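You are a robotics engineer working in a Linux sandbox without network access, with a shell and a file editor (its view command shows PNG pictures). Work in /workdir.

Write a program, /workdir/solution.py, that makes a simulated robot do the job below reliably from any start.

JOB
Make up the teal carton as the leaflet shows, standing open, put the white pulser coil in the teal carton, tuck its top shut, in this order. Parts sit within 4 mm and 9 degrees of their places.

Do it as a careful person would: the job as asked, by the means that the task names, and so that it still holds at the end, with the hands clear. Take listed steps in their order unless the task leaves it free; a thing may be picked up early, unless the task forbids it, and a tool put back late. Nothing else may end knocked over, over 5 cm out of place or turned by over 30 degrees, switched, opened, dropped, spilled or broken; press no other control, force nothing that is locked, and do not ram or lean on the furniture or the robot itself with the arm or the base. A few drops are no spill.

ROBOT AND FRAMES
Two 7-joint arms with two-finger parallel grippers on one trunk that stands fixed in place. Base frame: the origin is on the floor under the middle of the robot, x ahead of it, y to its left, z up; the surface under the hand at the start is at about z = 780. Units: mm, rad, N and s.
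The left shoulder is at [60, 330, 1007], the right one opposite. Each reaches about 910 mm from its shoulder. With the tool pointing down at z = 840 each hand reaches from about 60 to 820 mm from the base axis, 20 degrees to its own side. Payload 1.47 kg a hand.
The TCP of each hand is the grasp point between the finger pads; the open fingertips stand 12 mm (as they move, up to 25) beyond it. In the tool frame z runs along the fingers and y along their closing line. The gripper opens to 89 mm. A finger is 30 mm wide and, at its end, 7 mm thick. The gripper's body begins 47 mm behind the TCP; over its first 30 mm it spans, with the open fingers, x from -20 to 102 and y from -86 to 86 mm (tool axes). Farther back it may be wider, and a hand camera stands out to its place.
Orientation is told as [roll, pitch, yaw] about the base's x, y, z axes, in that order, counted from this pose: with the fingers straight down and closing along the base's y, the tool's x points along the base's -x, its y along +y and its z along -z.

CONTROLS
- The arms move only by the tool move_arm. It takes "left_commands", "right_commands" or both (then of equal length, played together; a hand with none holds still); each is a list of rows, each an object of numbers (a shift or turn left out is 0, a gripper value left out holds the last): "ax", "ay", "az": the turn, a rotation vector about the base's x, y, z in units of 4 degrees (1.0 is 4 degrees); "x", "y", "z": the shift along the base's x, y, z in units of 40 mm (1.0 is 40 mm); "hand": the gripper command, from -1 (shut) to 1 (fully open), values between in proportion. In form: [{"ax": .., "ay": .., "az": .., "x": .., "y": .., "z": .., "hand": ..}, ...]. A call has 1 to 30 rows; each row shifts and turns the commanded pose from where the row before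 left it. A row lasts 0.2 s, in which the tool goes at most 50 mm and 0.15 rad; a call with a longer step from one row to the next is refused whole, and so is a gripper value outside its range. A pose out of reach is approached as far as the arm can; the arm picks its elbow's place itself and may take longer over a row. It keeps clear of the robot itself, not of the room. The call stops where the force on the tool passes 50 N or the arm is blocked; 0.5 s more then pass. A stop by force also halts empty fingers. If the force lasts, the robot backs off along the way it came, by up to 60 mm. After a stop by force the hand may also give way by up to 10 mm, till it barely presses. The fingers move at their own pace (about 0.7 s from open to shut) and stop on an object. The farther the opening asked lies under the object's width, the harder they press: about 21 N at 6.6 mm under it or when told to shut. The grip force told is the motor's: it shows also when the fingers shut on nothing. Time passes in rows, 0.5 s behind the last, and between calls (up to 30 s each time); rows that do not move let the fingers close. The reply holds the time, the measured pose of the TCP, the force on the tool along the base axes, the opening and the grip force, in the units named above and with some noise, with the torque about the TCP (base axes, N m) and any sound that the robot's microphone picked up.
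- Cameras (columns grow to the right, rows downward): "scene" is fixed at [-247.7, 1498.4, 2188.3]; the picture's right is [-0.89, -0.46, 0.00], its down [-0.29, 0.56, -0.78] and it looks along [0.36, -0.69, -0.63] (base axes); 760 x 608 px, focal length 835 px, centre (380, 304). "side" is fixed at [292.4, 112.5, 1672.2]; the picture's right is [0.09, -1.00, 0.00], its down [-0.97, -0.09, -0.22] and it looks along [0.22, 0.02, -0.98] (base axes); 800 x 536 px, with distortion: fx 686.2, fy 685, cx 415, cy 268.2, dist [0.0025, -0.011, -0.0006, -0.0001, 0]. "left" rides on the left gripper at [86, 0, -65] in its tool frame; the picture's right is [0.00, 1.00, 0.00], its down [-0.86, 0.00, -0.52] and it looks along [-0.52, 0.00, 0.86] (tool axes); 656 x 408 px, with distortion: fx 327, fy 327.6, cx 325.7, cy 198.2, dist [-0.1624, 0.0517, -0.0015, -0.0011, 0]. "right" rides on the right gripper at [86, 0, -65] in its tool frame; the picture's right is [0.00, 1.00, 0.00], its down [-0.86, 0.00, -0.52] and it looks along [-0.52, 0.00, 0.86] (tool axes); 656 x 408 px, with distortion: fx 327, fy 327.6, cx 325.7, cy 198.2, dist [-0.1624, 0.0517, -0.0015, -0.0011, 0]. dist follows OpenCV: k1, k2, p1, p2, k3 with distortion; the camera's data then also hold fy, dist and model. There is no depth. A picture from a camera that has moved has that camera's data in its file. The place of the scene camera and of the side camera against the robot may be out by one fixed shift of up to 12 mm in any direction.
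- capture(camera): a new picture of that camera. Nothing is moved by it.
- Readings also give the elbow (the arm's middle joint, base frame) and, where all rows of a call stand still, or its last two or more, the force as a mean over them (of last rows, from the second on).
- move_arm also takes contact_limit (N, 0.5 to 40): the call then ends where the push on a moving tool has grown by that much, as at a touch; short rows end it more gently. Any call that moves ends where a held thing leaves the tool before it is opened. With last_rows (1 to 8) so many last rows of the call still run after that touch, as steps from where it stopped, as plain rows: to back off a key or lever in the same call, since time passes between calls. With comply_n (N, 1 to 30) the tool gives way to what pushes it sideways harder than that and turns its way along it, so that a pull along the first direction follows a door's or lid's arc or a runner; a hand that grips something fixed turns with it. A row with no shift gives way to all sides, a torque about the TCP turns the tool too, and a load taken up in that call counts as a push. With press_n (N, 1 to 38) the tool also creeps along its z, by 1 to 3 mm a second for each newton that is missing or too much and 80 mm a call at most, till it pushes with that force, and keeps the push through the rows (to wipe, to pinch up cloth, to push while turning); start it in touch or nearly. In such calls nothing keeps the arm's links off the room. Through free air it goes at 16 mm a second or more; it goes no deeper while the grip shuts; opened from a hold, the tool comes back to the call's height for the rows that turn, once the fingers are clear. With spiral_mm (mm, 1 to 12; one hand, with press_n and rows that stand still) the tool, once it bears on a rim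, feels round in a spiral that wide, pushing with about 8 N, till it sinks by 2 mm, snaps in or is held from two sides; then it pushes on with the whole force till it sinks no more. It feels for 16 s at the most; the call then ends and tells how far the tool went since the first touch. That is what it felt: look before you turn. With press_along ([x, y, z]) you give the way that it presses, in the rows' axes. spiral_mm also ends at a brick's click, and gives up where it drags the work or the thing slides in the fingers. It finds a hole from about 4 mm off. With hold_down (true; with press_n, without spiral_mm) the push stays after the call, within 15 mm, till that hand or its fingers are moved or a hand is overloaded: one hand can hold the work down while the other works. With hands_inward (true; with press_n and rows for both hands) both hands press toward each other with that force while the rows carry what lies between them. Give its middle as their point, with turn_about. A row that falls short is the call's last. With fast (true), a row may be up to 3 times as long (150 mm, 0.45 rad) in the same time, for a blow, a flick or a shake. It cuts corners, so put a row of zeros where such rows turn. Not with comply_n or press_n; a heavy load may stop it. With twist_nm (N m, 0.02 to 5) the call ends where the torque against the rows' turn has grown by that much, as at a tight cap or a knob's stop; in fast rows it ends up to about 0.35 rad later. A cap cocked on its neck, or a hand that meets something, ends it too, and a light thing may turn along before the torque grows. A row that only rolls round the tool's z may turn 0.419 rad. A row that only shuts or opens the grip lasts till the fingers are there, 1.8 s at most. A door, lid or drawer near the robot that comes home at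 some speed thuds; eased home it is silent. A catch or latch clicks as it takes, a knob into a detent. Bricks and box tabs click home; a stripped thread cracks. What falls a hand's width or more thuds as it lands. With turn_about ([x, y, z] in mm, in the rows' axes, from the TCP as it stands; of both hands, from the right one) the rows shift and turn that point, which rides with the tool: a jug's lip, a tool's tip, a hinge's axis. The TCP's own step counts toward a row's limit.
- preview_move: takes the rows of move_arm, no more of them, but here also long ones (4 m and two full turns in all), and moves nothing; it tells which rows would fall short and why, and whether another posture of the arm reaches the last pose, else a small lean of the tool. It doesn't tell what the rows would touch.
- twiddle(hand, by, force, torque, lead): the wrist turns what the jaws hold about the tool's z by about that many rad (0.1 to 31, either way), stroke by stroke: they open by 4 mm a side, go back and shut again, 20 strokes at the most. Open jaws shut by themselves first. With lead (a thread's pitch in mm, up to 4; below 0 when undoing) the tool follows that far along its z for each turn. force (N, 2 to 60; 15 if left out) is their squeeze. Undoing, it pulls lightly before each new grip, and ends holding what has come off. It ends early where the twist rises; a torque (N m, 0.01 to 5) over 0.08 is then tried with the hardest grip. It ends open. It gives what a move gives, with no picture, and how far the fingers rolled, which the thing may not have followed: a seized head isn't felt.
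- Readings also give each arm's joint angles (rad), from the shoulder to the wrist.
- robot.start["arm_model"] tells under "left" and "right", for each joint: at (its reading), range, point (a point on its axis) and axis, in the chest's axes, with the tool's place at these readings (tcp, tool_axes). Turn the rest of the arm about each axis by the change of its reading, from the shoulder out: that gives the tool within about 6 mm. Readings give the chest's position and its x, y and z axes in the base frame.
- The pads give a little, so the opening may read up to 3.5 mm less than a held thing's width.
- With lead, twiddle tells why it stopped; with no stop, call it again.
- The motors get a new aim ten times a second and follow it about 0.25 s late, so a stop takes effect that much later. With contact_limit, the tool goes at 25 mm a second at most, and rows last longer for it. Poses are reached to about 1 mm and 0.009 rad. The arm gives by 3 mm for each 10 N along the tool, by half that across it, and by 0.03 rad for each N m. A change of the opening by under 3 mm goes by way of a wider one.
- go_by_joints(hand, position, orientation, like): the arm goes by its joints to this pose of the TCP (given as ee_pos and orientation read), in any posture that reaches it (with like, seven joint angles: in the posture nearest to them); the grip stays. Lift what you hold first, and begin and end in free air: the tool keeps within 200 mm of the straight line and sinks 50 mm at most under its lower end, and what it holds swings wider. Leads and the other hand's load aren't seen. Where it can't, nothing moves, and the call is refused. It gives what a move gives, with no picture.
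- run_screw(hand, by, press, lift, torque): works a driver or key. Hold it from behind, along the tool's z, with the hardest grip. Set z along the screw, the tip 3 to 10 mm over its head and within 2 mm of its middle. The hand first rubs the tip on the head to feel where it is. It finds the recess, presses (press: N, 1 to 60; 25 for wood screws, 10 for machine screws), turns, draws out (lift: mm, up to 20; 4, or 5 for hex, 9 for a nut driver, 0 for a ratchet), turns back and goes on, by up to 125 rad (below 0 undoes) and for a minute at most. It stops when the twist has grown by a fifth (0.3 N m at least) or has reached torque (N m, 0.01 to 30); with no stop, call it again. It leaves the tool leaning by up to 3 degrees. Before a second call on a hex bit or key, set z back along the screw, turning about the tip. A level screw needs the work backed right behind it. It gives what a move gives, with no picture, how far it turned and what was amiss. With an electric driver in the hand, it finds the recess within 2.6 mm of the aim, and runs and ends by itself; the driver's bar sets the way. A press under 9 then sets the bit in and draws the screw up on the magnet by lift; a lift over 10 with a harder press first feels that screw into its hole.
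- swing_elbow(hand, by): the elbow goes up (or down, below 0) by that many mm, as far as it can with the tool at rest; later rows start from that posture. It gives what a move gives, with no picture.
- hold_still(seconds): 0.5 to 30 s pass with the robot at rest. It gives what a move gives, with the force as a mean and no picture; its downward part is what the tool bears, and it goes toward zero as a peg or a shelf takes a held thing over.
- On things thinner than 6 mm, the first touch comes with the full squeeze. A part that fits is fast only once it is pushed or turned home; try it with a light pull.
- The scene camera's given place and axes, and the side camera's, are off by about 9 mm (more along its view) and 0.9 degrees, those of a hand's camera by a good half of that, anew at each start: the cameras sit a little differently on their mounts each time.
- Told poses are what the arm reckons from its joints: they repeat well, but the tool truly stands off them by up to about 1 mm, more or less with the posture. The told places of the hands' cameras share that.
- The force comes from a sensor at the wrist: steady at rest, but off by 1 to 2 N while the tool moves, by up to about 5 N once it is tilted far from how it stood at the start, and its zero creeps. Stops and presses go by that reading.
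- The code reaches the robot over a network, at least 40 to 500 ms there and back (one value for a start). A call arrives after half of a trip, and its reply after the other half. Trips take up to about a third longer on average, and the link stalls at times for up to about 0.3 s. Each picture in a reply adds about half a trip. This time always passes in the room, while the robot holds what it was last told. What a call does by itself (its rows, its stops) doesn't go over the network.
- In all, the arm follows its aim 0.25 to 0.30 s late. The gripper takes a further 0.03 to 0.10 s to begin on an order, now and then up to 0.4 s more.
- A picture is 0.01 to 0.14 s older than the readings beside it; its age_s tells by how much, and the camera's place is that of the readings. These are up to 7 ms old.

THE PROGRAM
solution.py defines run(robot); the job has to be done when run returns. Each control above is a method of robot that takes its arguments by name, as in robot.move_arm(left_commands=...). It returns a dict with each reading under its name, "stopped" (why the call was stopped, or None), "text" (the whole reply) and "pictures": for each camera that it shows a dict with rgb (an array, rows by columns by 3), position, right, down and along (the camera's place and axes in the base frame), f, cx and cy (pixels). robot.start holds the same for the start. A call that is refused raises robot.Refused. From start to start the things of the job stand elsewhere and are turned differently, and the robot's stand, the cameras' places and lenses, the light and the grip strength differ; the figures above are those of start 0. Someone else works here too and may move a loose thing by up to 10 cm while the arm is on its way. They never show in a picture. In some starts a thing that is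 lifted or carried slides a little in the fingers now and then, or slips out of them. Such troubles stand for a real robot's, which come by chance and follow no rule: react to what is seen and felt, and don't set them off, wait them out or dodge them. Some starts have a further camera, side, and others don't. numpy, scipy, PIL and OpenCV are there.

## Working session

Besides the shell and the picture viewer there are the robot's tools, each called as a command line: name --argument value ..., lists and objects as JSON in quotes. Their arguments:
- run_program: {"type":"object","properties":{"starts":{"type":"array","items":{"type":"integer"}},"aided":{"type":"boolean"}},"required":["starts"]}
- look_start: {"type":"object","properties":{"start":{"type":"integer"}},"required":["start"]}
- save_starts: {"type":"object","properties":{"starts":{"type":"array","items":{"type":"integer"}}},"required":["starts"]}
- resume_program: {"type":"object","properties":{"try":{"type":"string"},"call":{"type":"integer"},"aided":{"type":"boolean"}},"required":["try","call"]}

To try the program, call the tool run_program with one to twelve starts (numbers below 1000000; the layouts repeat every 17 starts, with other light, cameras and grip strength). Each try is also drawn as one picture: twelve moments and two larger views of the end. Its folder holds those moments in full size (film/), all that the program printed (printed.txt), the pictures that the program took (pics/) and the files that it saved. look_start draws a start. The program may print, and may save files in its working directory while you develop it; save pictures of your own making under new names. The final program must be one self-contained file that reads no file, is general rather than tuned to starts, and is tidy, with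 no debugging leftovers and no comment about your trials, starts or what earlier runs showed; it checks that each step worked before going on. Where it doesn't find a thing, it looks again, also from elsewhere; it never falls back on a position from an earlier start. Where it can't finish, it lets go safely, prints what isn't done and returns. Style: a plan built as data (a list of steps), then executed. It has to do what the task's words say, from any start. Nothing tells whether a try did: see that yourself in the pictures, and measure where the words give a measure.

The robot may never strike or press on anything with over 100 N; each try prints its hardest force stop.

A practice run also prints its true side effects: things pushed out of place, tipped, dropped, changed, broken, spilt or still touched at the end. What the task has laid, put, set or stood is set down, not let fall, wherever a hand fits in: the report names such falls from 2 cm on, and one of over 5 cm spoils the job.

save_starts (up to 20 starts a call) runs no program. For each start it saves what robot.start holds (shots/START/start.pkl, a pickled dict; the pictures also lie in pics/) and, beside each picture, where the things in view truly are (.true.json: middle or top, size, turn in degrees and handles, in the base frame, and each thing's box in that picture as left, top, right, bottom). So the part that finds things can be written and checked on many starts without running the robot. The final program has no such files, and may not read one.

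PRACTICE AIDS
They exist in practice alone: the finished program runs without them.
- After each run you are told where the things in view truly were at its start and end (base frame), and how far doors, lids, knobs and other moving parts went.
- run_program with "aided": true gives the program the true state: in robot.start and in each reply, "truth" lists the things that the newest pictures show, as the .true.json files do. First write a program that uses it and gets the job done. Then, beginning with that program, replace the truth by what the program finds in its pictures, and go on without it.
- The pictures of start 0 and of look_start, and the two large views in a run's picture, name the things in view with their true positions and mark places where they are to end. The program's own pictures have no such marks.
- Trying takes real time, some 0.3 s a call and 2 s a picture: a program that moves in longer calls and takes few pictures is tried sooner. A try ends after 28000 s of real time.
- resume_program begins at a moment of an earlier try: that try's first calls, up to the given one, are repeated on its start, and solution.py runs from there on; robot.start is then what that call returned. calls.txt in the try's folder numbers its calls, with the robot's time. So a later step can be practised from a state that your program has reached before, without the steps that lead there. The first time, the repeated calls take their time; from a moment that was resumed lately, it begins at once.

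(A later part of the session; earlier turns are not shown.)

```bash
cd /workdir && sed -n 275,440p src/d_job.py
```

```text
        self.carton = carton
        if self.carton.corner < 50:
            raise Setback("the carton has folded flat again", "open the blank")
        quarter = self.carton.quarter
        grip = shift(CARRY, quarter % 2 * 10 * Y)
        place, toward_top = self.carton.K[:3, 3], self.carton.K[:3, 1]
        slope = np.clip(np.degrees(np.arcsin(toward_top[2])), -15, 30)
        T = pose(rot(Z, heading(toward_top) - 90) @ rot(X, slope), place) @ grip
        arm.move(shift(T, 25 * Z), T, step=15)
        self.take_hold(pose(rot(Y, 90 * quarter)) @ grip if quarter else CARRY)
        arm.move(shift(T, 40 * Z), step=10)
        arm.turn_to(pose(self.station[:3, :3], place + 70 * Z) @ grip)
        arm.hover(self.station @ INVERTED @ CARRY)

    # ------------------------------------------------------------ the carton in the left hand

    def take_hold(self, grip):
        self.left.seize(CARTON, 38)
        self.grip = grip

    @property
    def held(self):
        """Where the carton should be, going by the left hand."""
        return self.left.pose @ inv(self.grip)

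    def inspect(self, end, doubt=(1.5, 3, 3, 3, 1, 1, 4)):
        """Look at the held carton from both hands; returns the right one's view, and how far the
        carton is off its place."""
        arm, K = self.right, self.held
        views = [self.left.look(), arm.look(tips(K @ ENDS[end], across(away=20), (0, 15, 80), arm.opening))]
        self.carton, share = fit(views, replace(self.carton, K=K), doubt)
        self.E = self.carton.K @ ENDS[end]
        if share < 0.4:
            raise Setback("the carton is not seen in the left hand")
        off = inv(K) @ self.carton.K
        return views[1], off[:3, 3], np.degrees(rotvec(off[:3, :3]))

    def reseat(self, grip, pinch):
        """Take the carton by its sides, and let the left hand grip it anew: that squares it.
        If the left hand is to come from another side, it makes room for the turn."""
        left, right, end = self.left, self.right, ENDS["bottom"]
        K, T, turning = self.held, left.pose, self.grip[:3, 2] @ grip[:3, 2] < 0.7
        off = inv(K) @ self.carton.K
        tilt = np.degrees(rotvec(off[:3, :3])[0])
        E = K @ pose(rot(X, tilt * (abs(tilt) > 3)), off[:3, 3] * (0, 1, 1)) @ end
        right.turn_to(tips(E, ALONG, (0, 0, 75), 60))
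        right.move(tips(E, ALONG, (0, 0, 30), 60), tips(E, ALONG, (0, 0, -8.5), SIDE)[0], step=15)
        right.grip(pinch)
        left.release(66 if turning else 54)
        try:
            goal = tips(T @ inv(grip) @ end, ALONG, (0, 0, -8.5), SIDE)[0]
            if turning:
                left.back_off(55, step=15)
                right.turn_to(goal, strict=False)
                left.move(T, step=10)
            right.attempt(goal, step=3, turn=0.05)
            self.take_hold(grip)
        finally:
            right.grip(58)
            right.back_off(85, step=20)

    def square(self):
        if self.grip[:3, 2] @ CARRY[:3, 2] < 0.7:
            self.carton = replace(self.carton, K=self.held)
            self.reseat(CARRY, 42)
        self.right.hover(tips(self.held @ ENDS["bottom"], across(away=20), (0, 60, 120), 60))
        self.inspect("bottom", (1.5, 5, 5, 6, 1, 1, 10))
        self.reseat(CARRY, 43)
        self.carton = replace(self.carton, corner=90)
        _, off, turn = self.inspect("bottom")
        if abs(self.carton.corner - 90) > 5 or abs(off).max() > 4.5 or abs(turn).max() > 4:
            raise Setback("the carton is not square in the hand")

    def roll(self, way, K):
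        left, right = self.left, self.right
        right.hover(shift(right.aim, (0, -120, 40)))
        left.hover(left.aim @ pose(rot(Z, 90 * way)), self.station @ K @ STEADY)

    def turn_over(self):
        self.reseat(STEADY, 41)
        self.roll(1, UPRIGHT)
        _, off, turn = self.inspect("top")
        if abs(off).max() > 5 or abs(turn).max() > 5:
            self.roll(-1, INVERTED)
            self.inspect("bottom", (1.5, 5, 5, 6, 1, 1, 2))
            raise Setback("the carton has slid in the fingers")

    # ------------------------------------------------------------ the carton on its spot

    @property
    def standing(self):
        return shift(self.spot, (HALF + 1) * Z) @ UPRIGHT

    def stand(self):
        left, right = self.left, self.right
        right.hover(shift(right.aim, (0, -90, 20)))
        if not left.lower(self.standing @ self.grip):
            left.hover(shift(left.aim, 90 * Z))
            self.coil = shift(self.spot, PIN_TOP * Z)   # nothing else is loose on the table
            self.choose_spot()
            raise Setback("something is in the way of the carton")
        self.carton = replace(self.carton, K=self.standing)
        self.let_go()
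        try:
            self.sight_standing()
        finally:
            left.hover(shift(left.aim, self.spot[:3, :3] @ (0, 110, 110)))

    def restand(self):
        """Carry the standing carton to its spot and hold it there, or over it if the lid is yet to be laid back."""
        arm, E = self.right, self.carton.K @ ENDS["top"]
        arm.turn_to(tips(E, ALONG, (0, 0, 75), 66))
        arm.move(tips(E, ALONG, (0, 0, 30), 66), tips(E, ALONG, (0, 0, -8.5), SIDE)[0], step=15)
        arm.seize(CARTON, 38)
        T = tips(self.standing @ ENDS["top"], ALONG, (0, 0, -8.5), SIDE)[0]
        arm.hover(shift(arm.aim, 45 * Z), step=15)
        arm.turn_to(shift(T, 45 * Z))
        self.set_down(arm, T)
        self.carton = replace(self.carton, K=self.standing)
        self.steady()
        if self.packed:
            return "fold the top dust flaps"
        if self.carton.top[0] > -50:
            arm.hover(shift(arm.aim, (0, -120, 150)))
            self.left.hover(shift(self.left.aim, 45 * Z), self.station @ UPRIGHT @ STEADY)
            self.inspect("top")
        return "crease the top tuck"

    def let_go(self):
        """Open the left hand and draw it out level, from under the lid."""
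        left = self.left
        left.release(62)
        T = pose(left.aim[:3, :3], [*left.aim[:2, 3], (self.carton.K @ STEADY)[2, 3]])
        out = self.carton.K[:3, 2]
        left.hover(T, shift(T, 22 * out), shift(T, 45 * out + 8 * Z), step=8)

    def sight_standing(self):
        """Measure the free carton with both cameras; returns the view from above."""
        K = self.carton.K
        T = K @ STEADY
        if self.left.aim[2, 2] < -0.9:
            self.left.swing(shift(T, 240 * K[:3, 2] + 200 * Z), SIDELONG)
        views = [self.left.look(shift(T, 30 * Z - 135 * T[:3, 2])),
                 self.right.look(tips(K @ ENDS["top"], across(away=10), (0, 10, 75), self.right.opening))]
        carton, share = fit(views, self.carton, (4, 1, 4, 0.5, 5, 0.5))
        off = inv(self.standing) @ carton.K
        if share < 0.5 or np.linalg.norm(off[:3, 3]) > 12 or np.degrees(np.linalg.norm(rotvec(off[:3, :3]))) > 12:
            raise Setback("the carton does not stand where it was put", "find the carton")
        self.carton = carton
        return views[1]

    def steady(self):
        left = self.left
        self.sight_standing()
        T = self.carton.K @ STEADY
        out = self.carton.K[:3, 2]
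        left.hover((shift(T, 45 * out + 10 * Z), 62))
        left.move(shift(T, 18 * out), T, step=10)
        self.take_hold(STEADY)
        self.inspect("top", (1.5, 1, 3, 1, 1, 1))

    # ------------------------------------------------------------ the flaps of one end

    def trace(self, *stops, step, offset=CLEAR):
        """Lead the right hand's fingertips through stops of lean, x, z, opening and finger."""
        self.right.move(*[tips(self.E @ offset, across(lean), (x, 0, z), gap, finger)
```

```bash
cd /workdir && cat src/a_geom.py src/b_arm.py src/e_plan.py
```

```text
"""Make up a reverse tuck end carton, put the pulser coil in and tuck the top shut.

The left hand opens the flat blank and holds the carton, the right hand works its flaps.

Carton frame: origin in the middle, x toward the front (the panel with the bottom lid),
y toward the top, z toward the side that the left hand comes from.
End frame: origin in the middle of an opening, z out of it, x from the lid's hinge toward
the side where the tuck goes in, y away from the left hand.
Units: mm, degrees and N.
"""
import re
from collections import Counter, namedtuple
from contextlib import suppress
from dataclasses import dataclass, replace
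from itertools import chain, islice, product

import cv2
import numpy as np
from scipy.spatial import ConvexHull
from scipy.spatial.transform import Rotation

TABLE = 780.0            # height of the table
SIDE = 44.0              # the carton is a cube
HALF = SIDE / 2
LID, TUCK, FLAP = 43.0, 13.3, 21.4
CARD = 0.3               # half the thickness of the card
REST = 16.5              # the blank lies this high on its rest
COIL_WIDE = 24.0         # width of the coil's white block
PIN, PIN_TOP = 9.7, 19.0  # its copper pins: how far from the middle, how high
OPEN = 88.8              # widest opening of a gripper
BEVEL = 1.2              # of the fingertips' corners
MOUNT_DOUBT = (3, 3, 8, 0.4, 0.4, 0.4)   # how far a hand camera may sit off its told place
PLAIN, TEAL, NAVY = range(3)             # the inks on the carton
X, Y, Z = np.eye(3)


class Setback(Exception):
    """A step did not work; the plan goes on at the step named as remedy, or tries this one again."""

    def __init__(self, what, remedy=None):
        super().__init__(what)
        self.remedy = remedy


# ---------------------------------------------------------------- geometry

def unit(v):
    v = np.asarray(v, float)
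    return v / np.linalg.norm(v)


def rot(axis, degrees):
    return cv2.Rodrigues(unit(axis) * np.radians(degrees))[0]


def rotvec(R):
    return Rotation.from_matrix(R).as_rotvec()


def pose(R=np.eye(3), p=(0, 0, 0)):
    T = np.eye(4)
    T[:3, :3], T[:3, 3] = R, p
    return T


def frame(z, x):
    z = unit(z)
    x = unit(x - z * (x @ z))
    return np.column_stack([x, np.cross(z, x), z])


def inv(T):
    return pose(T[:3, :3].T, -T[:3, :3].T @ T[:3, 3])


def apply(T, points):
    return np.asarray(points, float) @ T[:3, :3].T + T[:3, 3]


def shift(T, by):
    return pose(T[:3, :3], T[:3, 3] + by)


def nudge(change):
    """The motion given by a shift and a rotation vector in degrees."""
    return pose(cv2.Rodrigues(np.radians(change[3:6]))[0], change[:3])


def about(point, axis, degrees):
    """The motion that turns things about a line."""
    R = rot(axis, degrees)
    return pose(R, point - R @ point)


def heading(v):
    return np.degrees(np.arctan2(v[1], v[0]))


def wrap(angle, period=360.0):
    return (angle + period / 2) % period - period / 2


def down(yaw):
    """Fingers straight down, the camera on the side that yaw points to."""
    return frame(-Z, rot(Z, yaw) @ X)


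def level(K):
    """The frame on the table under a lying carton, with y toward its top."""
    return pose(rot(Z, heading(K[:3, 1]) - 90), [*K[:2, 3], TABLE])


def finger_length(gap):
    """How far the fingertips stand beyond the TCP; the fingers swing on parallel links."""
    return np.sqrt(55.0 ** 2 - (gap / 2 - 9) ** 2) - 30.04


def tips(F, R, point, gap, finger=0):
    """Waypoint with the fingertips at a point of the frame F: their middle (finger 0), or the
    inner edge of the finger on the tool's +y (1) or -y (-1) side."""
    tcp = np.asarray(point, float) - R[:, 2] * finger_length(gap) - R[:, 1] * finger * gap / 2
    return F @ pose(R, tcp), gap


BASE = pose()
ENDS = {"bottom": pose(frame(-Y, -X), -HALF * Y), "top": pose(frame(Y, X), HALF * Y)}
FOLDS = {"top": slice(7, 9), "bottom": slice(9, 11)}   # their places among a carton's changes


# ---------------------------------------------------------------- the arms

class Link:
    """The robot and its newest readings."""

    def __init__(self, robot):
        self.robot = robot
        self.reading = robot.start

    def call(self, control, **arguments):
        try:
            self.reading = getattr(self.robot, control)(**arguments)
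        except self.robot.Refused as refusal:
            raise Setback(f"{control} was refused: {refusal}") from refusal
        return self.reading["stopped"]

    def wait(self, seconds):
        self.call("hold_still", seconds=seconds)


Load = namedtuple("Load", "width remedy")   # what a hand holds, and the step that finds it if it is lost


class Arm:
    """One arm. Waypoints are poses of the TCP, or pairs of a pose and an opening."""
    SHORT = "it fell short"

    def __init__(self, link, side):
        self.link, self.side = link, side
        self.aim = self.pose
        self.opening = self.gap
        self.mount = np.zeros(6)       # how the camera sits off its told place
        self.load = None

    def read(self, name):
        return self.link.reading[f"{self.side}_{name}"]

    @property
    def pose(self):
        turn = Rotation.from_euler("xyz", self.read("orientation")).as_matrix()
        return pose(turn @ down(180), self.read("ee_pos"))

    @property
    def gap(self):
        return self.read("finger_gap")

    @property
    def force(self):
        return np.array(self.read("contact_force"))

    def look(self, *waypoints):
        """A picture from the end of these waypoints, or from as near to it as the arm reaches."""
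        if waypoints:
            self.hover(*waypoints, strict=False)
        return View(self.link.robot.capture(camera=self.side)["pictures"][self.side], self.mount)

    def rows(self, waypoints, step, turn):
        """Rows of move_arm along the waypoints, each with the pose and opening it ends at."""
        rows, T, gap = [], self.aim, self.opening
        for waypoint in waypoints:
            goal, goal_gap = waypoint if isinstance(waypoint, tuple) else (waypoint, gap)
            way, spin = goal[:3, 3] - T[:3, 3], rotvec(goal[:3, :3] @ T[:3, :3].T)
            n = int(np.ceil(max(np.linalg.norm(way) / step, np.linalg.norm(spin) / turn, 1)))
            values = np.r_[way / 40, np.degrees(spin) / 4] / n
            for part in np.arange(1, n + 1) / n:
                row = dict(zip(("x", "y", "z", "ax", "ay", "az"), values.tolist()))
                opening = gap + (goal_gap - gap) * part
                if goal_gap != gap:
                    row["hand"] = self.command(opening)
                there = pose(cv2.Rodrigues(spin * part)[0] @ T[:3, :3], T[:3, 3] + way * part)
                rows.append((row, there, opening))
            T, gap = goal, goal_gap
        return rows

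    @staticmethod
    def command(gap):
        return float(np.clip(gap / 44.5 - 1, -1, 1))

    def attempt(self, *waypoints, step=40, turn=0.13, **options):
        """Go along the waypoints; returns why the arm stopped short, or None."""
        rows = self.rows(waypoints, step, turn)
        while rows:
            batch = rows[:30]
            stopped = self.send([row for row, _, _ in batch], **options)
            if not stopped:
                _, self.aim, self.opening = batch[-1]
                rows = rows[30:]
                if np.linalg.norm((self.pose - self.aim)[:3, 3]) < 6:
                    continue
                stopped = self.SHORT
            self.aim = self.pose
            row = re.search(r"row (\d+)", stopped)
            if "held thing left" not in stopped or not row:
                return stopped
            # The opening shows no loss, so it was only a flap that slipped off a finger.
            rest = rows[min(int(row.group(1)), len(rows)) - 1:]
            rows = self.rows([(T, gap) for _, T, gap in rest], step, turn)
        return None

    def send(self, rows, **options):
        stopped = self.link.call("move_arm", **{f"{self.side}_commands": rows}, **options)
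        if self.load and self.gap < self.load.width - 4:
            remedy, self.load, self.aim = self.load.remedy, None, self.pose
            raise Setback(f"the {self.side} hand has lost its load", remedy)
        return stopped

    def move(self, *waypoints, strict=True, **options):
        """Go along the waypoints; unless strict, as near to them as the arm reaches."""
        stopped = self.attempt(*waypoints, **options)
        if stopped and (strict or stopped != self.SHORT):
            raise Setback(f"the {self.side} arm stopped: {stopped}")

    def hover(self, *waypoints, **options):
        """Move to a place in free air, and count what follows from where the tool truly is."""
        self.move(*waypoints, **options)
        self.aim = self.pose

    def turn_to(self, waypoint, **options):
        """Hover to a waypoint with the fingers down, turning the way that the wrist allows."""
        T = waypoint[0] if isinstance(waypoint, tuple) else waypoint
        now, then = (wrap(heading(F[:3, 0]) - 30) + 30 for F in (self.aim, T))
        between = [pose(down((now + then) / 2), (self.aim + T)[:3, 3] / 2)] if abs(now - then) > 150 else []
        self.hover(*between, waypoint, **options)

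    def rise(self, height, **options):
        if self.aim[2, 3] < height:
            self.hover(shift(self.aim, (height - self.aim[2, 3]) * Z), strict=False, **options)

    def back_off(self, distance, **options):
        self.hover(shift(self.aim, -self.aim[:3, 2] * distance), **options)

    def grip(self, gap):
        self.send([{"hand": self.command(gap)}])
        self.opening = gap

    def seize(self, load, gap):
        """Shut on a thing, and watch from now on that it stays in the fingers."""
        self.grip(gap)
        if abs(self.gap - load.width) > 4:
            raise Setback(f"the {self.side} hand has missed its grip", load.remedy)
        self.load = load

    def release(self, gap):
        self.load = None
        self.grip(gap)

    def lower(self, T):
        """Bring the load down to a pose till it touches; tells whether it got there."""
        self.hover(shift(T, 45 * Z))
        self.attempt(shift(T, 6 * Z), step=5, contact_limit=5)
        self.attempt(shift(T, -6 * Z), step=1, contact_limit=3.5)
        return self.pose[2, 3] < T[2, 3] + 10

    def swing(self, T, posture):
        """Go to a pose high in free air by the joints, in about the posture given."""
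        angles = Rotation.from_matrix(T[:3, :3] @ down(180).T).as_euler("xyz")
        stopped = self.link.call("go_by_joints", hand=self.side, position=T[:3, 3].tolist(),
                                 orientation=angles.tolist(), like=list(posture))
        self.aim = self.pose
        if stopped:
            raise Setback(f"the {self.side} arm stopped: {stopped}")


# ---------------------------------------------------------------- the plan

# A lasting step stays done when a setback leads back to an earlier one.
Step = namedtuple("Step", "name action arguments lasting", defaults=((), False))

PLAN = [
    Step("find the blank", Job.find_blank),
    Step("survey the table", Job.survey, lasting=True),
    Step("measure the blank", Job.sight_blank),
    Step("open the blank", Job.open_blank),
    Step("lift the carton", Job.lift_carton),
    Step("square the carton", Job.square),
    Step("crease the bottom tuck", Job.crease, ("bottom",), lasting=True),
    Step("fold the bottom dust flaps", Job.pinch_flaps, lasting=True),
    Step("tuck the bottom shut", Job.tuck, ("bottom",), lasting=True),
    Step("turn the carton over", Job.turn_over),
    Step("crease the top tuck", Job.crease, ("top",), lasting=True),
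    Step("lay the top lid back", Job.lay_back),
    Step("widen the opening", Job.widen),
    Step("stand the carton", Job.stand),
    Step("pick up the coil", Job.pick_coil),
    Step("put the coil in", Job.put_coil),
    Step("steady the carton", Job.steady),
    Step("fold the top dust flaps", Job.push_flaps, lasting=True),
    Step("tuck the top shut", Job.tuck, ("top",)),
    Step("let go", Job.finish),
]
# These run only after a setback; each tells at which step the work goes on.
REMEDIES = [
    Step("find the carton", Job.find_carton),
    Step("restand the carton", Job.restand),
    Step("find the coil", Job.recover_coil),
]
TRIES = 4


def execute(job, plan, remedies):
    steps = {step.name: step for step in plan + remedies}
    names = [step.name for step in plan]
    following = dict(zip(names, names[1:]))
    failures, done = Counter(), set()
    name = reached = names[0]
    while name:
        step = steps[name]
        reached = name if name in names else reached
        try:
            onward = None if name in done else step.action(job, *step.arguments)
            if step.lasting:
                done.add(name)
            name = onward or following.get(name)
        except Setback as setback:
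            print(f"{name}: {setback}")
            failures[name] += 1
            if failures[name] >= TRIES:
                job.give_up()
                print("Not done:", ", ".join(n for n in names[names.index(reached):] if n not in done))
                return
            job.clear_hands()
            name = setback.remedy or name
    print("The coil is in the carton, and the carton is shut.")


def run(robot):
    execute(Job(robot), PLAN, REMEDIES)
```

```bash
cd /workdir && cat src/c_see.py
```

```text
# ---------------------------------------------------------------- pictures

class View:
    """A hand camera's picture, freed of distortion and colour cast, with the camera's place."""

    def __init__(self, picture, mount):
        self.mount = mount             # shared by all views of one camera
        axes = np.column_stack([picture[name] for name in ("right", "down", "along")])
        self.told = pose(Rotation.from_matrix(axes).as_matrix(), picture["position"])
        lens = np.array([[picture["f"], 0, picture["cx"]],
                         [0, picture.get("fy", picture["f"]), picture["cy"]], [0, 0, 1]])
        raw = np.asarray(picture["rgb"], np.float32)
        pale = raw[(raw.min(2) > np.maximum(0.6 * raw.max(2), 60)) & (raw.max(2) < 250)]
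        if len(pale) > 1000:
            raw = raw / np.median(pale / pale.mean(1, keepdims=True), 0)
        border = 40
        self.lens = lens + np.outer((border, border, 0), Z)
        self.size = (raw.shape[1] + 2 * border, raw.shape[0] + 2 * border)
        maps = cv2.initUndistortRectifyMap(lens, np.array(picture.get("dist", [0.0] * 5), float),
                                           None, self.lens, self.size, cv2.CV_32FC1)
        self.rgb = cv2.remap(raw, *maps, cv2.INTER_LINEAR, borderMode=cv2.BORDER_REPLICATE)
        self.valid = cv2.remap(np.ones(raw.shape[:2], np.float32), *maps, cv2.INTER_NEAREST)
        self.blue = cv2.GaussianBlur(self.rgb[..., 2] - self.rgb[..., 0], (0, 0), 0.8)
        self.tint = self.blue / (cv2.GaussianBlur(self.rgb.max(2), (0, 0), 0.8) + 25)
        self.ink = np.clip((self.tint - 0.1) / 0.2, 0, 1) * self.valid

    @property
    def camera(self):
        return self.told @ nudge(self.mount)

    def project(self, points):
        rays = apply(inv(self.camera), points) @ self.lens.T
        return rays[..., :2] / np.maximum(rays[..., 2:], 1)

    def on_level(self, pixel, height):
        """The point at that height which a pixel shows."""
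        ray = self.camera[:3, :3] @ np.linalg.solve(self.lens, np.r_[pixel, 1])
        return self.camera[:3, 3] + ray * (height - self.camera[2, 3]) / min(ray[2], -1e-3)

    def flatten(self, image, F, reach, scale):
        """The image as seen square on the plane z = 0 of the frame F, scale pixels to the mm."""
        steps = np.arange(-round(reach * scale), round(reach * scale) + 1) / scale
        x, y = np.meshgrid(steps, steps)
        return sample(image, self.project(apply(F, np.dstack([x, y, 0 * x]))))


def disc(radius):
    return cv2.getStructuringElement(cv2.MORPH_ELLIPSE, (2 * radius + 1, 2 * radius + 1))


def sample(image, pixels):
    grid = np.float32(pixels).reshape(len(pixels), -1, 2)
    return cv2.remap(image, grid, None, cv2.INTER_LINEAR).reshape(pixels.shape[:-1] + image.shape[2:])


def finger_miss(views, T, gap):
    """How much longer than they are the fingers look, with the TCP at T in the last view."""
    misses = []
    for side in (-1, 1):
        tip = inv(views[-1].told) @ T @ pose(frame(X, Y), (15, side * (gap / 2 + 4), finger_length(gap) - BEVEL))
        shade = sum(view.flatten(np.log(view.rgb.mean(2) + 15), view.told @ tip, 5, 6)[:, 21:40].mean(1)
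                    for view in views)
        misses.append(np.argmax(shade[6:] - shade[:-6]) / 6 - 4.5)
    return np.mean(misses)


# ---------------------------------------------------------------- the carton in pictures

@dataclass(frozen=True)
class Carton:
    """Where the carton is and how it is folded; an end is the angles of lid, tuck and dust flaps."""
    K: np.ndarray
    corner: float = 90
    top: tuple = (0, 0, 0)
    bottom: tuple = (0, 0, 0)

    def changed(self, by):
        """The carton shifted (3 values), turned (3), sheared (1), with top and bottom folded (2 each)."""
        return Carton(self.K @ nudge(by), self.corner + by[6],
                      tuple(self.top + np.r_[by[7:9], 0]), tuple(self.bottom + np.r_[by[9:11], 0]))

    def panels(self):
        """Corners of all panels, anticlockwise from outside, and the ink on each."""
        corners, inks = [], []

        def add(F, outline, ink):
            corners.append(apply(F, [(x, y, CARD) for x, y in outline]))
            inks.append(ink)

        def strip(start, end, root, tip):
            return [(root[0], start), (root[1], start), (tip[1], end), (tip[0], end)]

        slant = rot(Y, self.corner) @ Z
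        front = pose(frame(X, -Z), HALF * slant)
        side = pose(frame(np.cross(slant, Y), slant), HALF * Z)
        half_turn, upside_down, full = pose(rot(Y, 180)), pose(rot(Z, 180)), (-HALF, HALF)
        back, label = half_turn @ front, half_turn @ side
        add(front, strip(-HALF, HALF, full, full), TEAL)
        add(back, strip(-HALF, HALF, full, full), TEAL)
        add(side, strip(-21.4, 21.4, full, full), TEAL)
        for quarter, (end, width) in enumerate(2 * ((21.4, HALF), (HALF, 21.4))):
            add(label @ pose(rot(Z, 90 * quarter)), strip(16.8, end, (-16.8, 16.8), (-width, width)), TEAL)
        add(label, strip(-16.8, 16.8, (-16.8, 16.8), (-16.8, 16.8)), PLAIN)
        for wall, turn, (lid, tuck, flap) in ((back, BASE, self.top), (front, upside_down, self.bottom)):
            F = wall @ turn @ pose(rot(X, -lid), (0, 22.5, 0))
            root, tip, ink = (8.9, 15.7, TEAL) if wall is back else (HALF, HALF, NAVY)
            add(F, strip(0, LID, (-HALF, root), (-HALF, tip)), ink)
            add(F, strip(0, LID, (root, HALF), (tip, HALF)), PLAIN)
            add(F @ pose(rot(X, -tuck), (0, LID, 0)), strip(0, TUCK, (-20.8, 20.8), (-19, 19)), ink)
            for root in (side, label):
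                F = root @ turn @ pose(rot(X, -flap), (0, 21.6, 0))
                add(F, strip(0, FLAP, (-21, 21), (-18, 18)), PLAIN)
        return apply(self.K, corners), np.array(inks)

    def resting(self):
        """The ways that it can come to rest on a side or on its bottom, as its poses over a floor at z = 0."""
        hull = ConvexHull(replace(self, K=BASE).panels()[0].reshape(-1, 3), qhull_options="QJ").equations
        slant = rot(Y, self.corner) @ Z
        for way in (slant, -slant, Z, -Z, -Y):
            for _ in range(4):
                plane = hull[np.argmax(hull[:, :3] @ way / -hull[:, 3])]
                way = plane[:3]
            yield pose(down(0) @ frame(way, X + 0.1 * Y).T, -plane[3] * Z)

    @property
    def upright(self):
        return self.K[2, 1] > 0.9

    @property
    def quarter(self):
        """By how many quarter turns a lying carton is rolled from lying on its label."""
        side = self.K[2, :3] @ rot(Y, self.corner - 90) @ Z
        return int(np.argmax([side, self.K[2, 0], -side, -self.K[2, 0]]))


def paint(shape, pixels, depth, values):
    """An image of panels, the nearer over the farther, each with its value on its outside."""
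    along = np.roll(pixels, -1, 1) - pixels
    outside = (pixels[..., 0] * along[..., 1] - pixels[..., 1] * along[..., 0]).sum(1) < 0
    image, pixels = np.zeros(shape, np.float32), np.int32(pixels.clip(-4e3, 4e3) * 16)
    for i in np.argsort(-depth):
        cv2.fillConvexPoly(image, pixels[i], float(values[i] * outside[i]), shift=4)
    return image


class Outline:
    """Points along the border of the print, as far as one view shows it."""

    def __init__(self, view, carton):
        self.view = view
        corners, inks = carton.panels()
        pixels = view.project(corners)
        depth = np.linalg.norm(corners.mean(1) - view.camera[:3, 3], axis=1)
        owner = paint(view.size[::-1], pixels, depth, (inks != PLAIN) * np.arange(1, len(inks) + 1))
        along = np.roll(pixels, -1, 1) - pixels
        lengths = np.linalg.norm(np.roll(corners, -1, 1) - corners, axis=2)
        spots = np.array([(i, j, t) for i in range(len(corners)) for j in range(4)
                          for t in np.arange(3.5, lengths[i, j] - 3, 2) / lengths[i, j]])
        self.panel, self.edge, self.part = spots[:, 0].astype(int), spots[:, 1].astype(int), spots[:, 2:]
        way = along[self.panel, self.edge]
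        self.normal = way[:, ::-1] * (-1, 1) / (np.linalg.norm(way, axis=1, keepdims=True) + 1e-9)
        probes = self.across(self.pixels(corners), np.array([-1.2, 2.0, 4.0]))
        owners = sample(owner, probes.round())
        keep = (owners[:, 0] == self.panel + 1) & (owners[:, 1:].max(1) == 0)
        keep &= sample(view.valid, probes).min(1) > 0.99
        for name in ("panel", "edge", "part", "normal"):
            setattr(self, name, getattr(self, name)[keep])

    def points(self, corners):
        start, end = corners[self.panel, self.edge], corners[self.panel, (self.edge + 1) % 4]
        return start + (end - start) * self.part

    def pixels(self, corners):
        return self.view.project(self.points(corners))

    def across(self, pixels, steps):
        return pixels[..., None, :] + self.normal[:, None] * steps[:, None]

    def contrast(self, pixels, width):
        """How much more ink lies just inside these places than just outside, from -1 to 1."""
        inside, outside = (sample(self.view.ink, pixels + self.normal * way) for way in (-width, width))
        return (inside - outside).mean(-1)

    def seek(self, corners, reach):
        """Where the print ends, searched that many pixels across the border; and whether it does."""
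        pixels = self.pixels(corners)
        steps = np.arange(-reach - 2, reach + 2.1, 0.5)
        probes = self.across(pixels, steps)
        blue, tint = sample(self.view.blue, probes), sample(self.view.tint, probes)
        red = sample(self.view.rgb[..., 0], probes)
        fall = blue[:, :-4] - blue[:, 4:]
        fall += np.minimum(0.5 * abs(red[:, :-4] - red[:, 4:]), 2 * np.maximum(fall, 0))
        rows = np.arange(len(pixels))
        best = 2 + np.argmax(fall[:, 2:-2] * (1 - 0.5 * (steps[4:-4] / reach) ** 2), 1)
        before, peak, after = (fall[rows, best + k] for k in (-2, 0, 2))
        offset = steps[best + 2] + 0.5 * (after - before) / np.maximum(2 * peak - before - after, 1e-3)
        found = (peak >= np.maximum(before, after)) & (peak > 4)
        found &= tint[rows, best - 2] - tint[rows, np.minimum(best + 6, len(steps) - 1)] > 0.08
        return pixels + self.normal * (offset * found)[:, None], found


def fit(views, carton, doubt, calibrate=None, reach=16):
    """Bring the carton's model onto the pictures. doubt tells how far each value of
    Carton.changed may be off; calibrate is a camera's mount that is to be solved as well.
    Returns the carton and the share of its border that the pictures confirm."""
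    doubt = np.r_[doubt, np.zeros(11 - len(doubt)), MOUNT_DOUBT if calibrate is not None else []]
    free = np.flatnonzero(doubt)
    values = np.r_[np.zeros(11), calibrate if calibrate is not None else []]

    def model(trial):
        if calibrate is not None:
            calibrate[:] = trial[11:]
        return carton.changed(trial)

    def misses(trial):
        corners = model(trial).panels()[0]
        return np.concatenate([((o.pixels(corners) - aim) * o.normal).sum(1)
                               for o, (aim, _) in zip(outlines, targets)])

    for reach in np.geomspace(reach, 2, 10).round():
        outlines = [o for o in (Outline(view, model(values)) for view in views) if len(o.panel)]
        if not outlines:
            return carton, 0.0
        corners = model(values).panels()[0]
        targets = [o.seek(corners, reach) for o in outlines]
        found = np.concatenate([ok for _, ok in targets])
        miss = misses(values)
        slopes = np.column_stack([(misses(values + 0.1 * np.eye(len(values))[i]) - miss) / 0.1 for i in free])
        step = np.zeros(len(free))
        for _ in range(5):
            weight = found / (1 + ((miss + slopes @ step) / (reach / 3)) ** 2) / 4
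            prior = doubt[free] ** -2.0
            step = -np.linalg.solve(slopes.T * weight @ slopes + np.diag(prior),
                                    slopes.T * weight @ miss + prior * values[free])
        values[free] += step
    return model(values), float(np.mean(found & (abs(miss + slopes @ step) < 1.5)))


def search(view, cartons, reach, step):
    """Slide each of these cartons over the table; returns the score and the carton that match best."""
    steps = np.arange(-reach, reach + 1e-6, step)
    moves = np.array([(x, y, 0) for x in steps for y in steps])
    best = (0.0, cartons[0])
    for carton in cartons:
        outline = Outline(view, carton)
        if len(outline.panel) < 20:
            continue
        points = outline.points(carton.panels()[0])
        width = step * view.lens[0, 0] / np.linalg.norm(points.mean(0) - view.camera[:3, 3])
        scores = outline.contrast(view.project(points + moves[:, None]), max(width, 2))
        if scores.max() > best[0]:
            best = (scores.max(), replace(carton, K=shift(carton.K, moves[scores.argmax()])))
    return best


def refit(views, carton):
    """Fit a lying carton that may have slid, turned or sheared a good deal; returns it, and its
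    likeness to the pictures."""
    shut, fits = carton.bottom[0] > 80, []
    for shear in (0,) if shut else (0, -20, -40, -65, 20):
        sheared = carton.changed(np.r_[0, 0, 0, 0, -shear * (carton.quarter % 2 == 0), 0, shear, np.zeros(4)])
        guesses = [replace(sheared, K=about(carton.K[:3, 3], Z, turn) @ sheared.K) for turn in (-16, -8, 0, 8, 16)]
        fits.append(fit(views, search(views[0], guesses, 30, 3)[1], (5, 5, 3, 2, 10, 5, 12 * (not shut), 6, 0, 6)))
    scores = [(share > 0.5) * likeness(views, found) - 0.002 * abs(found.corner - carton.corner) for found, share in fits]
    return fits[np.argmax(scores)][0], max(scores)


def likeness(views, carton):
    return np.mean([Imprint(view, carton.K[:3, 3]).likeness(*carton.panels()) for view in views])


class Imprint:
    """The teal and the navy ink that a view shows round a place, on a coarse grid."""
    REACH, SCALE, SLACK = 90, 0.5, 16

    def __init__(self, view, place):
        self.eye = view.camera[:3, 3]
        self.F = pose(frame(place - self.eye, view.camera[:3, 0]), place)
        red, green, blue = cv2.GaussianBlur(view.rgb, (0, 0), 1.5).transpose(2, 0, 1)
        navy = np.clip(2.5 * (blue - green) / (abs(blue - red) + 5) - 0.8, 0, 1)
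        ink = np.maximum(view.ink, np.clip((view.tint - 0.04) / 0.06, 0, 1) * np.clip((125 - blue) / 25, 0, 1))
        ink = cv2.morphologyEx(ink * view.valid, cv2.MORPH_CLOSE, disc(3))
        self.seen, ink, navy = (view.flatten(image, self.F, self.REACH, self.SCALE) for image in (view.valid, ink, navy))
        labels = cv2.connectedComponents(np.uint8(ink > 0.2))[1]
        self.ink = ink * np.isin(labels, labels[30:-30, 30:-30]) * (labels > 0)
        self.navy = self.ink * navy

    def draw(self, corners, inks):
        rays = (corners - self.eye) @ self.F[:3, :3]
        cells = rays[..., :2] / rays[..., 2:] * np.linalg.norm(self.F[:3, 3] - self.eye) + self.REACH
        return paint(self.seen.shape, cells * self.SCALE, (rays.mean(1) ** 2).sum(1), inks) * (self.seen > 0.5)

    def offset(self, corners, inks):
        """How far the print seen lies off that of these panels, across the line of sight."""
        padded = np.pad(np.float32(self.ink), self.SLACK)
        overlap = cv2.matchTemplate(padded, np.float32(self.draw(corners, inks) > 0), cv2.TM_CCORR)
        return (np.array(cv2.minMaxLoc(overlap)[3]) - self.SLACK) / self.SCALE

    def likeness(self, corners, inks):
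        """How well the print on these panels covers what is seen, from 0 to 1."""
        drawn = self.draw(corners, inks)
        both = (self.ink - self.navy / 2)[drawn == TEAL].sum() + (self.ink + self.navy)[drawn == NAVY].sum() / 2
        return both / (self.ink.sum() + np.count_nonzero(drawn) - both + 1)


def locate(views, carton, place):
    """Find how the carton has come to rest near a place; returns it, and its likeness to the pictures."""
    imprints, guesses, shut = [Imprint(view, place) for view in views], [], carton.bottom[0] > 80
    triangulate = np.linalg.pinv(np.concatenate([imprint.F[:3, :2].T for imprint in imprints]))
    for corner in (90,) if shut else (6, 28, 62, 90, 118):
        shape = replace(carton, K=BASE, corner=corner)
        corners, inks = shape.panels()
        for posed, yaw in product(shape.resting(), range(0, 360, 15)):
            K = pose(rot(Z, yaw), [*place[:2], TABLE]) @ posed
            by = triangulate @ np.concatenate([imprint.offset(apply(K, corners), inks) for imprint in imprints])
            K = shift(K, np.r_[by[:2], np.clip(by[2], 0, REST)])
            guesses.append((sum(imprint.likeness(apply(K, corners), inks) for imprint in imprints), replace(shape, K=K)))
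    fits = [fit(views, guess, (6, 6, 6, 8, 10, 8, 10 * (not shut), 8, 8, 8, 8), reach=10)[0]
            for _, guess in sorted(guesses, key=lambda guess: -guess[0])[:10]]
    scores = [np.mean([imprint.likeness(*found.panels()) for imprint in imprints]) for found in fits]
    return fits[np.argmax(scores)], max(scores)


def folds(view, carton, end, lids=range(-87, 31, 3), tucks=range(0, 131, 13)):
    """The carton with the lid and tuck of one end at the angles that the picture shows."""
    def evidence(trial):
        outline = Outline(view, trial)
        if not len(outline.panel):
            return 0
        return (outline.contrast(outline.pixels(trial.panels()[0]), 2.5) - 0.35) * len(outline.panel)

    dust = getattr(carton, end)[2]
    best = max((replace(carton, **{end: (lid, tuck, dust)}) for lid, tuck in product(lids, tucks)), key=evidence)
    doubt = np.zeros(11)
    doubt[FOLDS[end]] = 4, 12
    return fit([view], best, doubt, reach=5)[0]


def cut_edges(view, E):
    """The angles of a half-shut lid and of its tuck, from the way that their bright cut edges run."""
    def ridge(F, along, taper, slack):
        along, aside = np.meshgrid(along, np.arange(-slack, slack + 0.01, 0.1))
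        lines = [np.dstack([aside + x, -taper * along ** 2, along]) for x in (-0.8, 0, 0.8)]
        red = sample(view.rgb[..., 0], view.project(apply(F, lines)))
        return (2 * red[1] - red[0] - red[2]).mean(1).max()

    def hinge(angle):
        return E @ pose(rot(Y, angle), (-HALF, HALF, 0.5))

    def crease(angle):
        return hinge(lid) @ pose(rot(Y, angle), (0, -1.2, LID))

    lid = max(np.arange(48, 80, 0.25), key=lambda angle: ridge(hinge(angle), np.arange(28, 41, 0.5), 0, 0))
    return lid, max(np.arange(60, 131, 0.5),
                    key=lambda angle: ridge(crease(angle), np.arange(1.5, 7.5, 0.4), 1 / 128, 1.2))


def patches(view, height):
    """Middles of the strongly coloured patches that are about as large as the carton."""
    vivid = cv2.morphologyEx(np.uint8((view.tint > 0.3) * view.valid), cv2.MORPH_CLOSE, disc(3))
    _, _, stats, middles = cv2.connectedComponentsWithStats(vivid)
    for area, middle in zip(stats[1:, cv2.CC_STAT_AREA], middles[1:]):
        point = view.on_level(middle, height)
        scale = np.linalg.norm(point - view.camera[:3, 3]) / view.lens[0, 0]
        if 300 < area * scale ** 2 < 20000 and np.linalg.norm(point[:2]) < 900:
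            yield point


def lying(place, yaw, corner, floor=TABLE + REST):
    """The carton lying on its front if it is flat, else on its label, opened by that angle."""
    tip = 90 if corner < 15 else 90 - corner
    height = floor + CARD + HALF * np.sin(np.radians(corner))
    return Carton(pose(rot(Z, yaw) @ rot(Y, tip), [*place[:2], height]), corner)


# ---------------------------------------------------------------- the coil in pictures

def spot_coil(view, F, reach, count=1):
    """The best matches of the coil's two copper pins and the stud between them in the plane z = 0
    of the frame F, as pairs of a score and a frame whose x runs through the pins."""
    scale = 1 if reach > 60 else 3
    rgb = cv2.GaussianBlur(view.flatten(view.rgb * view.valid[..., None], F, reach, scale), (0, 0), 0.9 * scale)
    light = rgb.max(2) + 25
    copper = np.maximum(rgb @ np.float32([1, -0.7, -0.3]) / light, -0.03)

    def around(image, offset):
        return [cv2.warpAffine(image, np.c_[np.eye(2), way * scale * offset[:2]], image.shape[::-1],
                               borderMode=cv2.BORDER_REPLICATE) for way in (1, -1)]

    best, angle = np.full(copper.shape, -1.0), np.zeros(copper.shape)
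    for yaw in np.arange(0, 180, 15 if scale == 1 else 3):
        along, aside, _ = rot(Z, yaw).T
        pins = around(copper, PIN * along)
        plain = np.max(around(copper, 7 * aside) + [copper], 0)
        white = np.minimum(*around(light, 7 * aside))
        score = 0.7 * np.minimum(*pins) + 0.15 * sum(pins) - plain
        score *= 1 + 3 * np.clip(1 - light / white, 0, 0.35)
        angle[score > best] = yaw
        best = np.maximum(best, score)
    matches = []
    for _ in range(count):
        row, column = np.unravel_index(best.argmax(), best.shape)
        place = np.r_[(np.array([column, row]) - len(best) // 2) / scale, 0]
        matches.append((best[row, column], F @ pose(rot(Z, angle[row, column]), place)))
        cv2.circle(best, (int(column), int(row)), 30 * scale, -1, -1)
    return matches


# ---------------------------------------------------------------- the table in pictures

class TableMap:
    """How far each place on the table is from its edges and from the tall things on it."""
    F, REACH, SCALE = pose(p=(550, 0, TABLE)), 450, 0.5

    def __init__(self, views, blank):
        cells = np.mgrid[:2 * round(self.REACH * self.SCALE) + 1, :2 * round(self.REACH * self.SCALE) + 1]
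        places = (np.dstack(cells[::-1]) - self.cell(blank)) / self.SCALE
        away = np.linalg.norm(places, axis=2)
        free, tall, slopes = np.zeros(away.shape, bool), np.zeros(away.shape, bool), np.zeros(places.shape)
        for view in views:
            seen = view.flatten(view.valid, self.F, self.REACH, self.SCALE) > 0.99
            rgb = view.flatten(cv2.GaussianBlur(view.rgb, (0, 0), 1), self.F, self.REACH, self.SCALE)
            light = rgb.mean(2) + 15
            hue = (rgb - rgb.mean(2, keepdims=True)) / light[..., None]
            steep = cv2.morphologyEx(np.log(light), cv2.MORPH_GRADIENT, disc(1))
            plain = seen & (steep < 0.09) & (light > 75) & (np.ptp(hue, axis=2) < 0.2)
            plain = cv2.morphologyEx(np.uint8(plain), cv2.MORPH_OPEN, disc(6))
            labels = cv2.connectedComponents(plain)[1]
            votes = np.bincount(labels.ravel(), (plain * light ** 2 * (away < 160)).ravel())
            free |= (labels == votes.argmax()) & (plain > 0)
            redness = (hue[..., 0] - hue[..., 1]) * (seen & (light > 35) & (away > 95))
            leaflet, box = (cv2.morphologyEx(np.uint8(mask), cv2.MORPH_OPEN, disc(9))
                            for mask in (redness < -0.1, redness > 0.2))
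            tall |= ((leaflet > 0) & ~free) | (cv2.dilate(box, disc(12)) > 0)
            slope = np.dstack(np.gradient(np.log(rgb[..., 2] + 15))[::-1]) * seen[..., None]
            slopes += slope / np.maximum(np.linalg.norm(slope, axis=2, keepdims=True), 0.06)
        top = cv2.morphologyEx(np.uint8(free | (away < 40)), cv2.MORPH_CLOSE, disc(25))
        _, yaw, behind_front = max((self.edge(places, slopes, yaw) for yaw in range(-60, 61)), key=lambda e: e[0])
        behind_left = self.edge(places, slopes * (places @ rot(Z, yaw)[:2, 0] < 130)[..., None], yaw - 90)[2]
        self.to_edge = cv2.distanceTransform(top * behind_front * behind_left, cv2.DIST_L2, 5) / self.SCALE
        self.to_tall = cv2.distanceTransform(np.uint8(~tall), cv2.DIST_L2, 5) / self.SCALE

    @staticmethod
    def edge(places, slopes, yaw):
        """The clearest line across that heading where floor gives way to table, short of the blank:
        its strength, the heading, and the cells behind it."""
        way = rot(Z, yaw)[:2, 0]
        ahead = places @ way
        strength, lines = np.histogram(ahead, np.arange(-330, -40, 2), weights=slopes @ way)
        strength = np.convolve(strength, (1, 2, 1), "same")
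        return strength.max(), yaw, ahead > lines[strength.argmax()]

    def cell(self, points):
        return (apply(inv(self.F), points)[..., :2] + self.REACH) * self.SCALE

    def at(self, distances, points):
        return sample(distances, self.cell(np.reshape(points, (-1, 3))))
```

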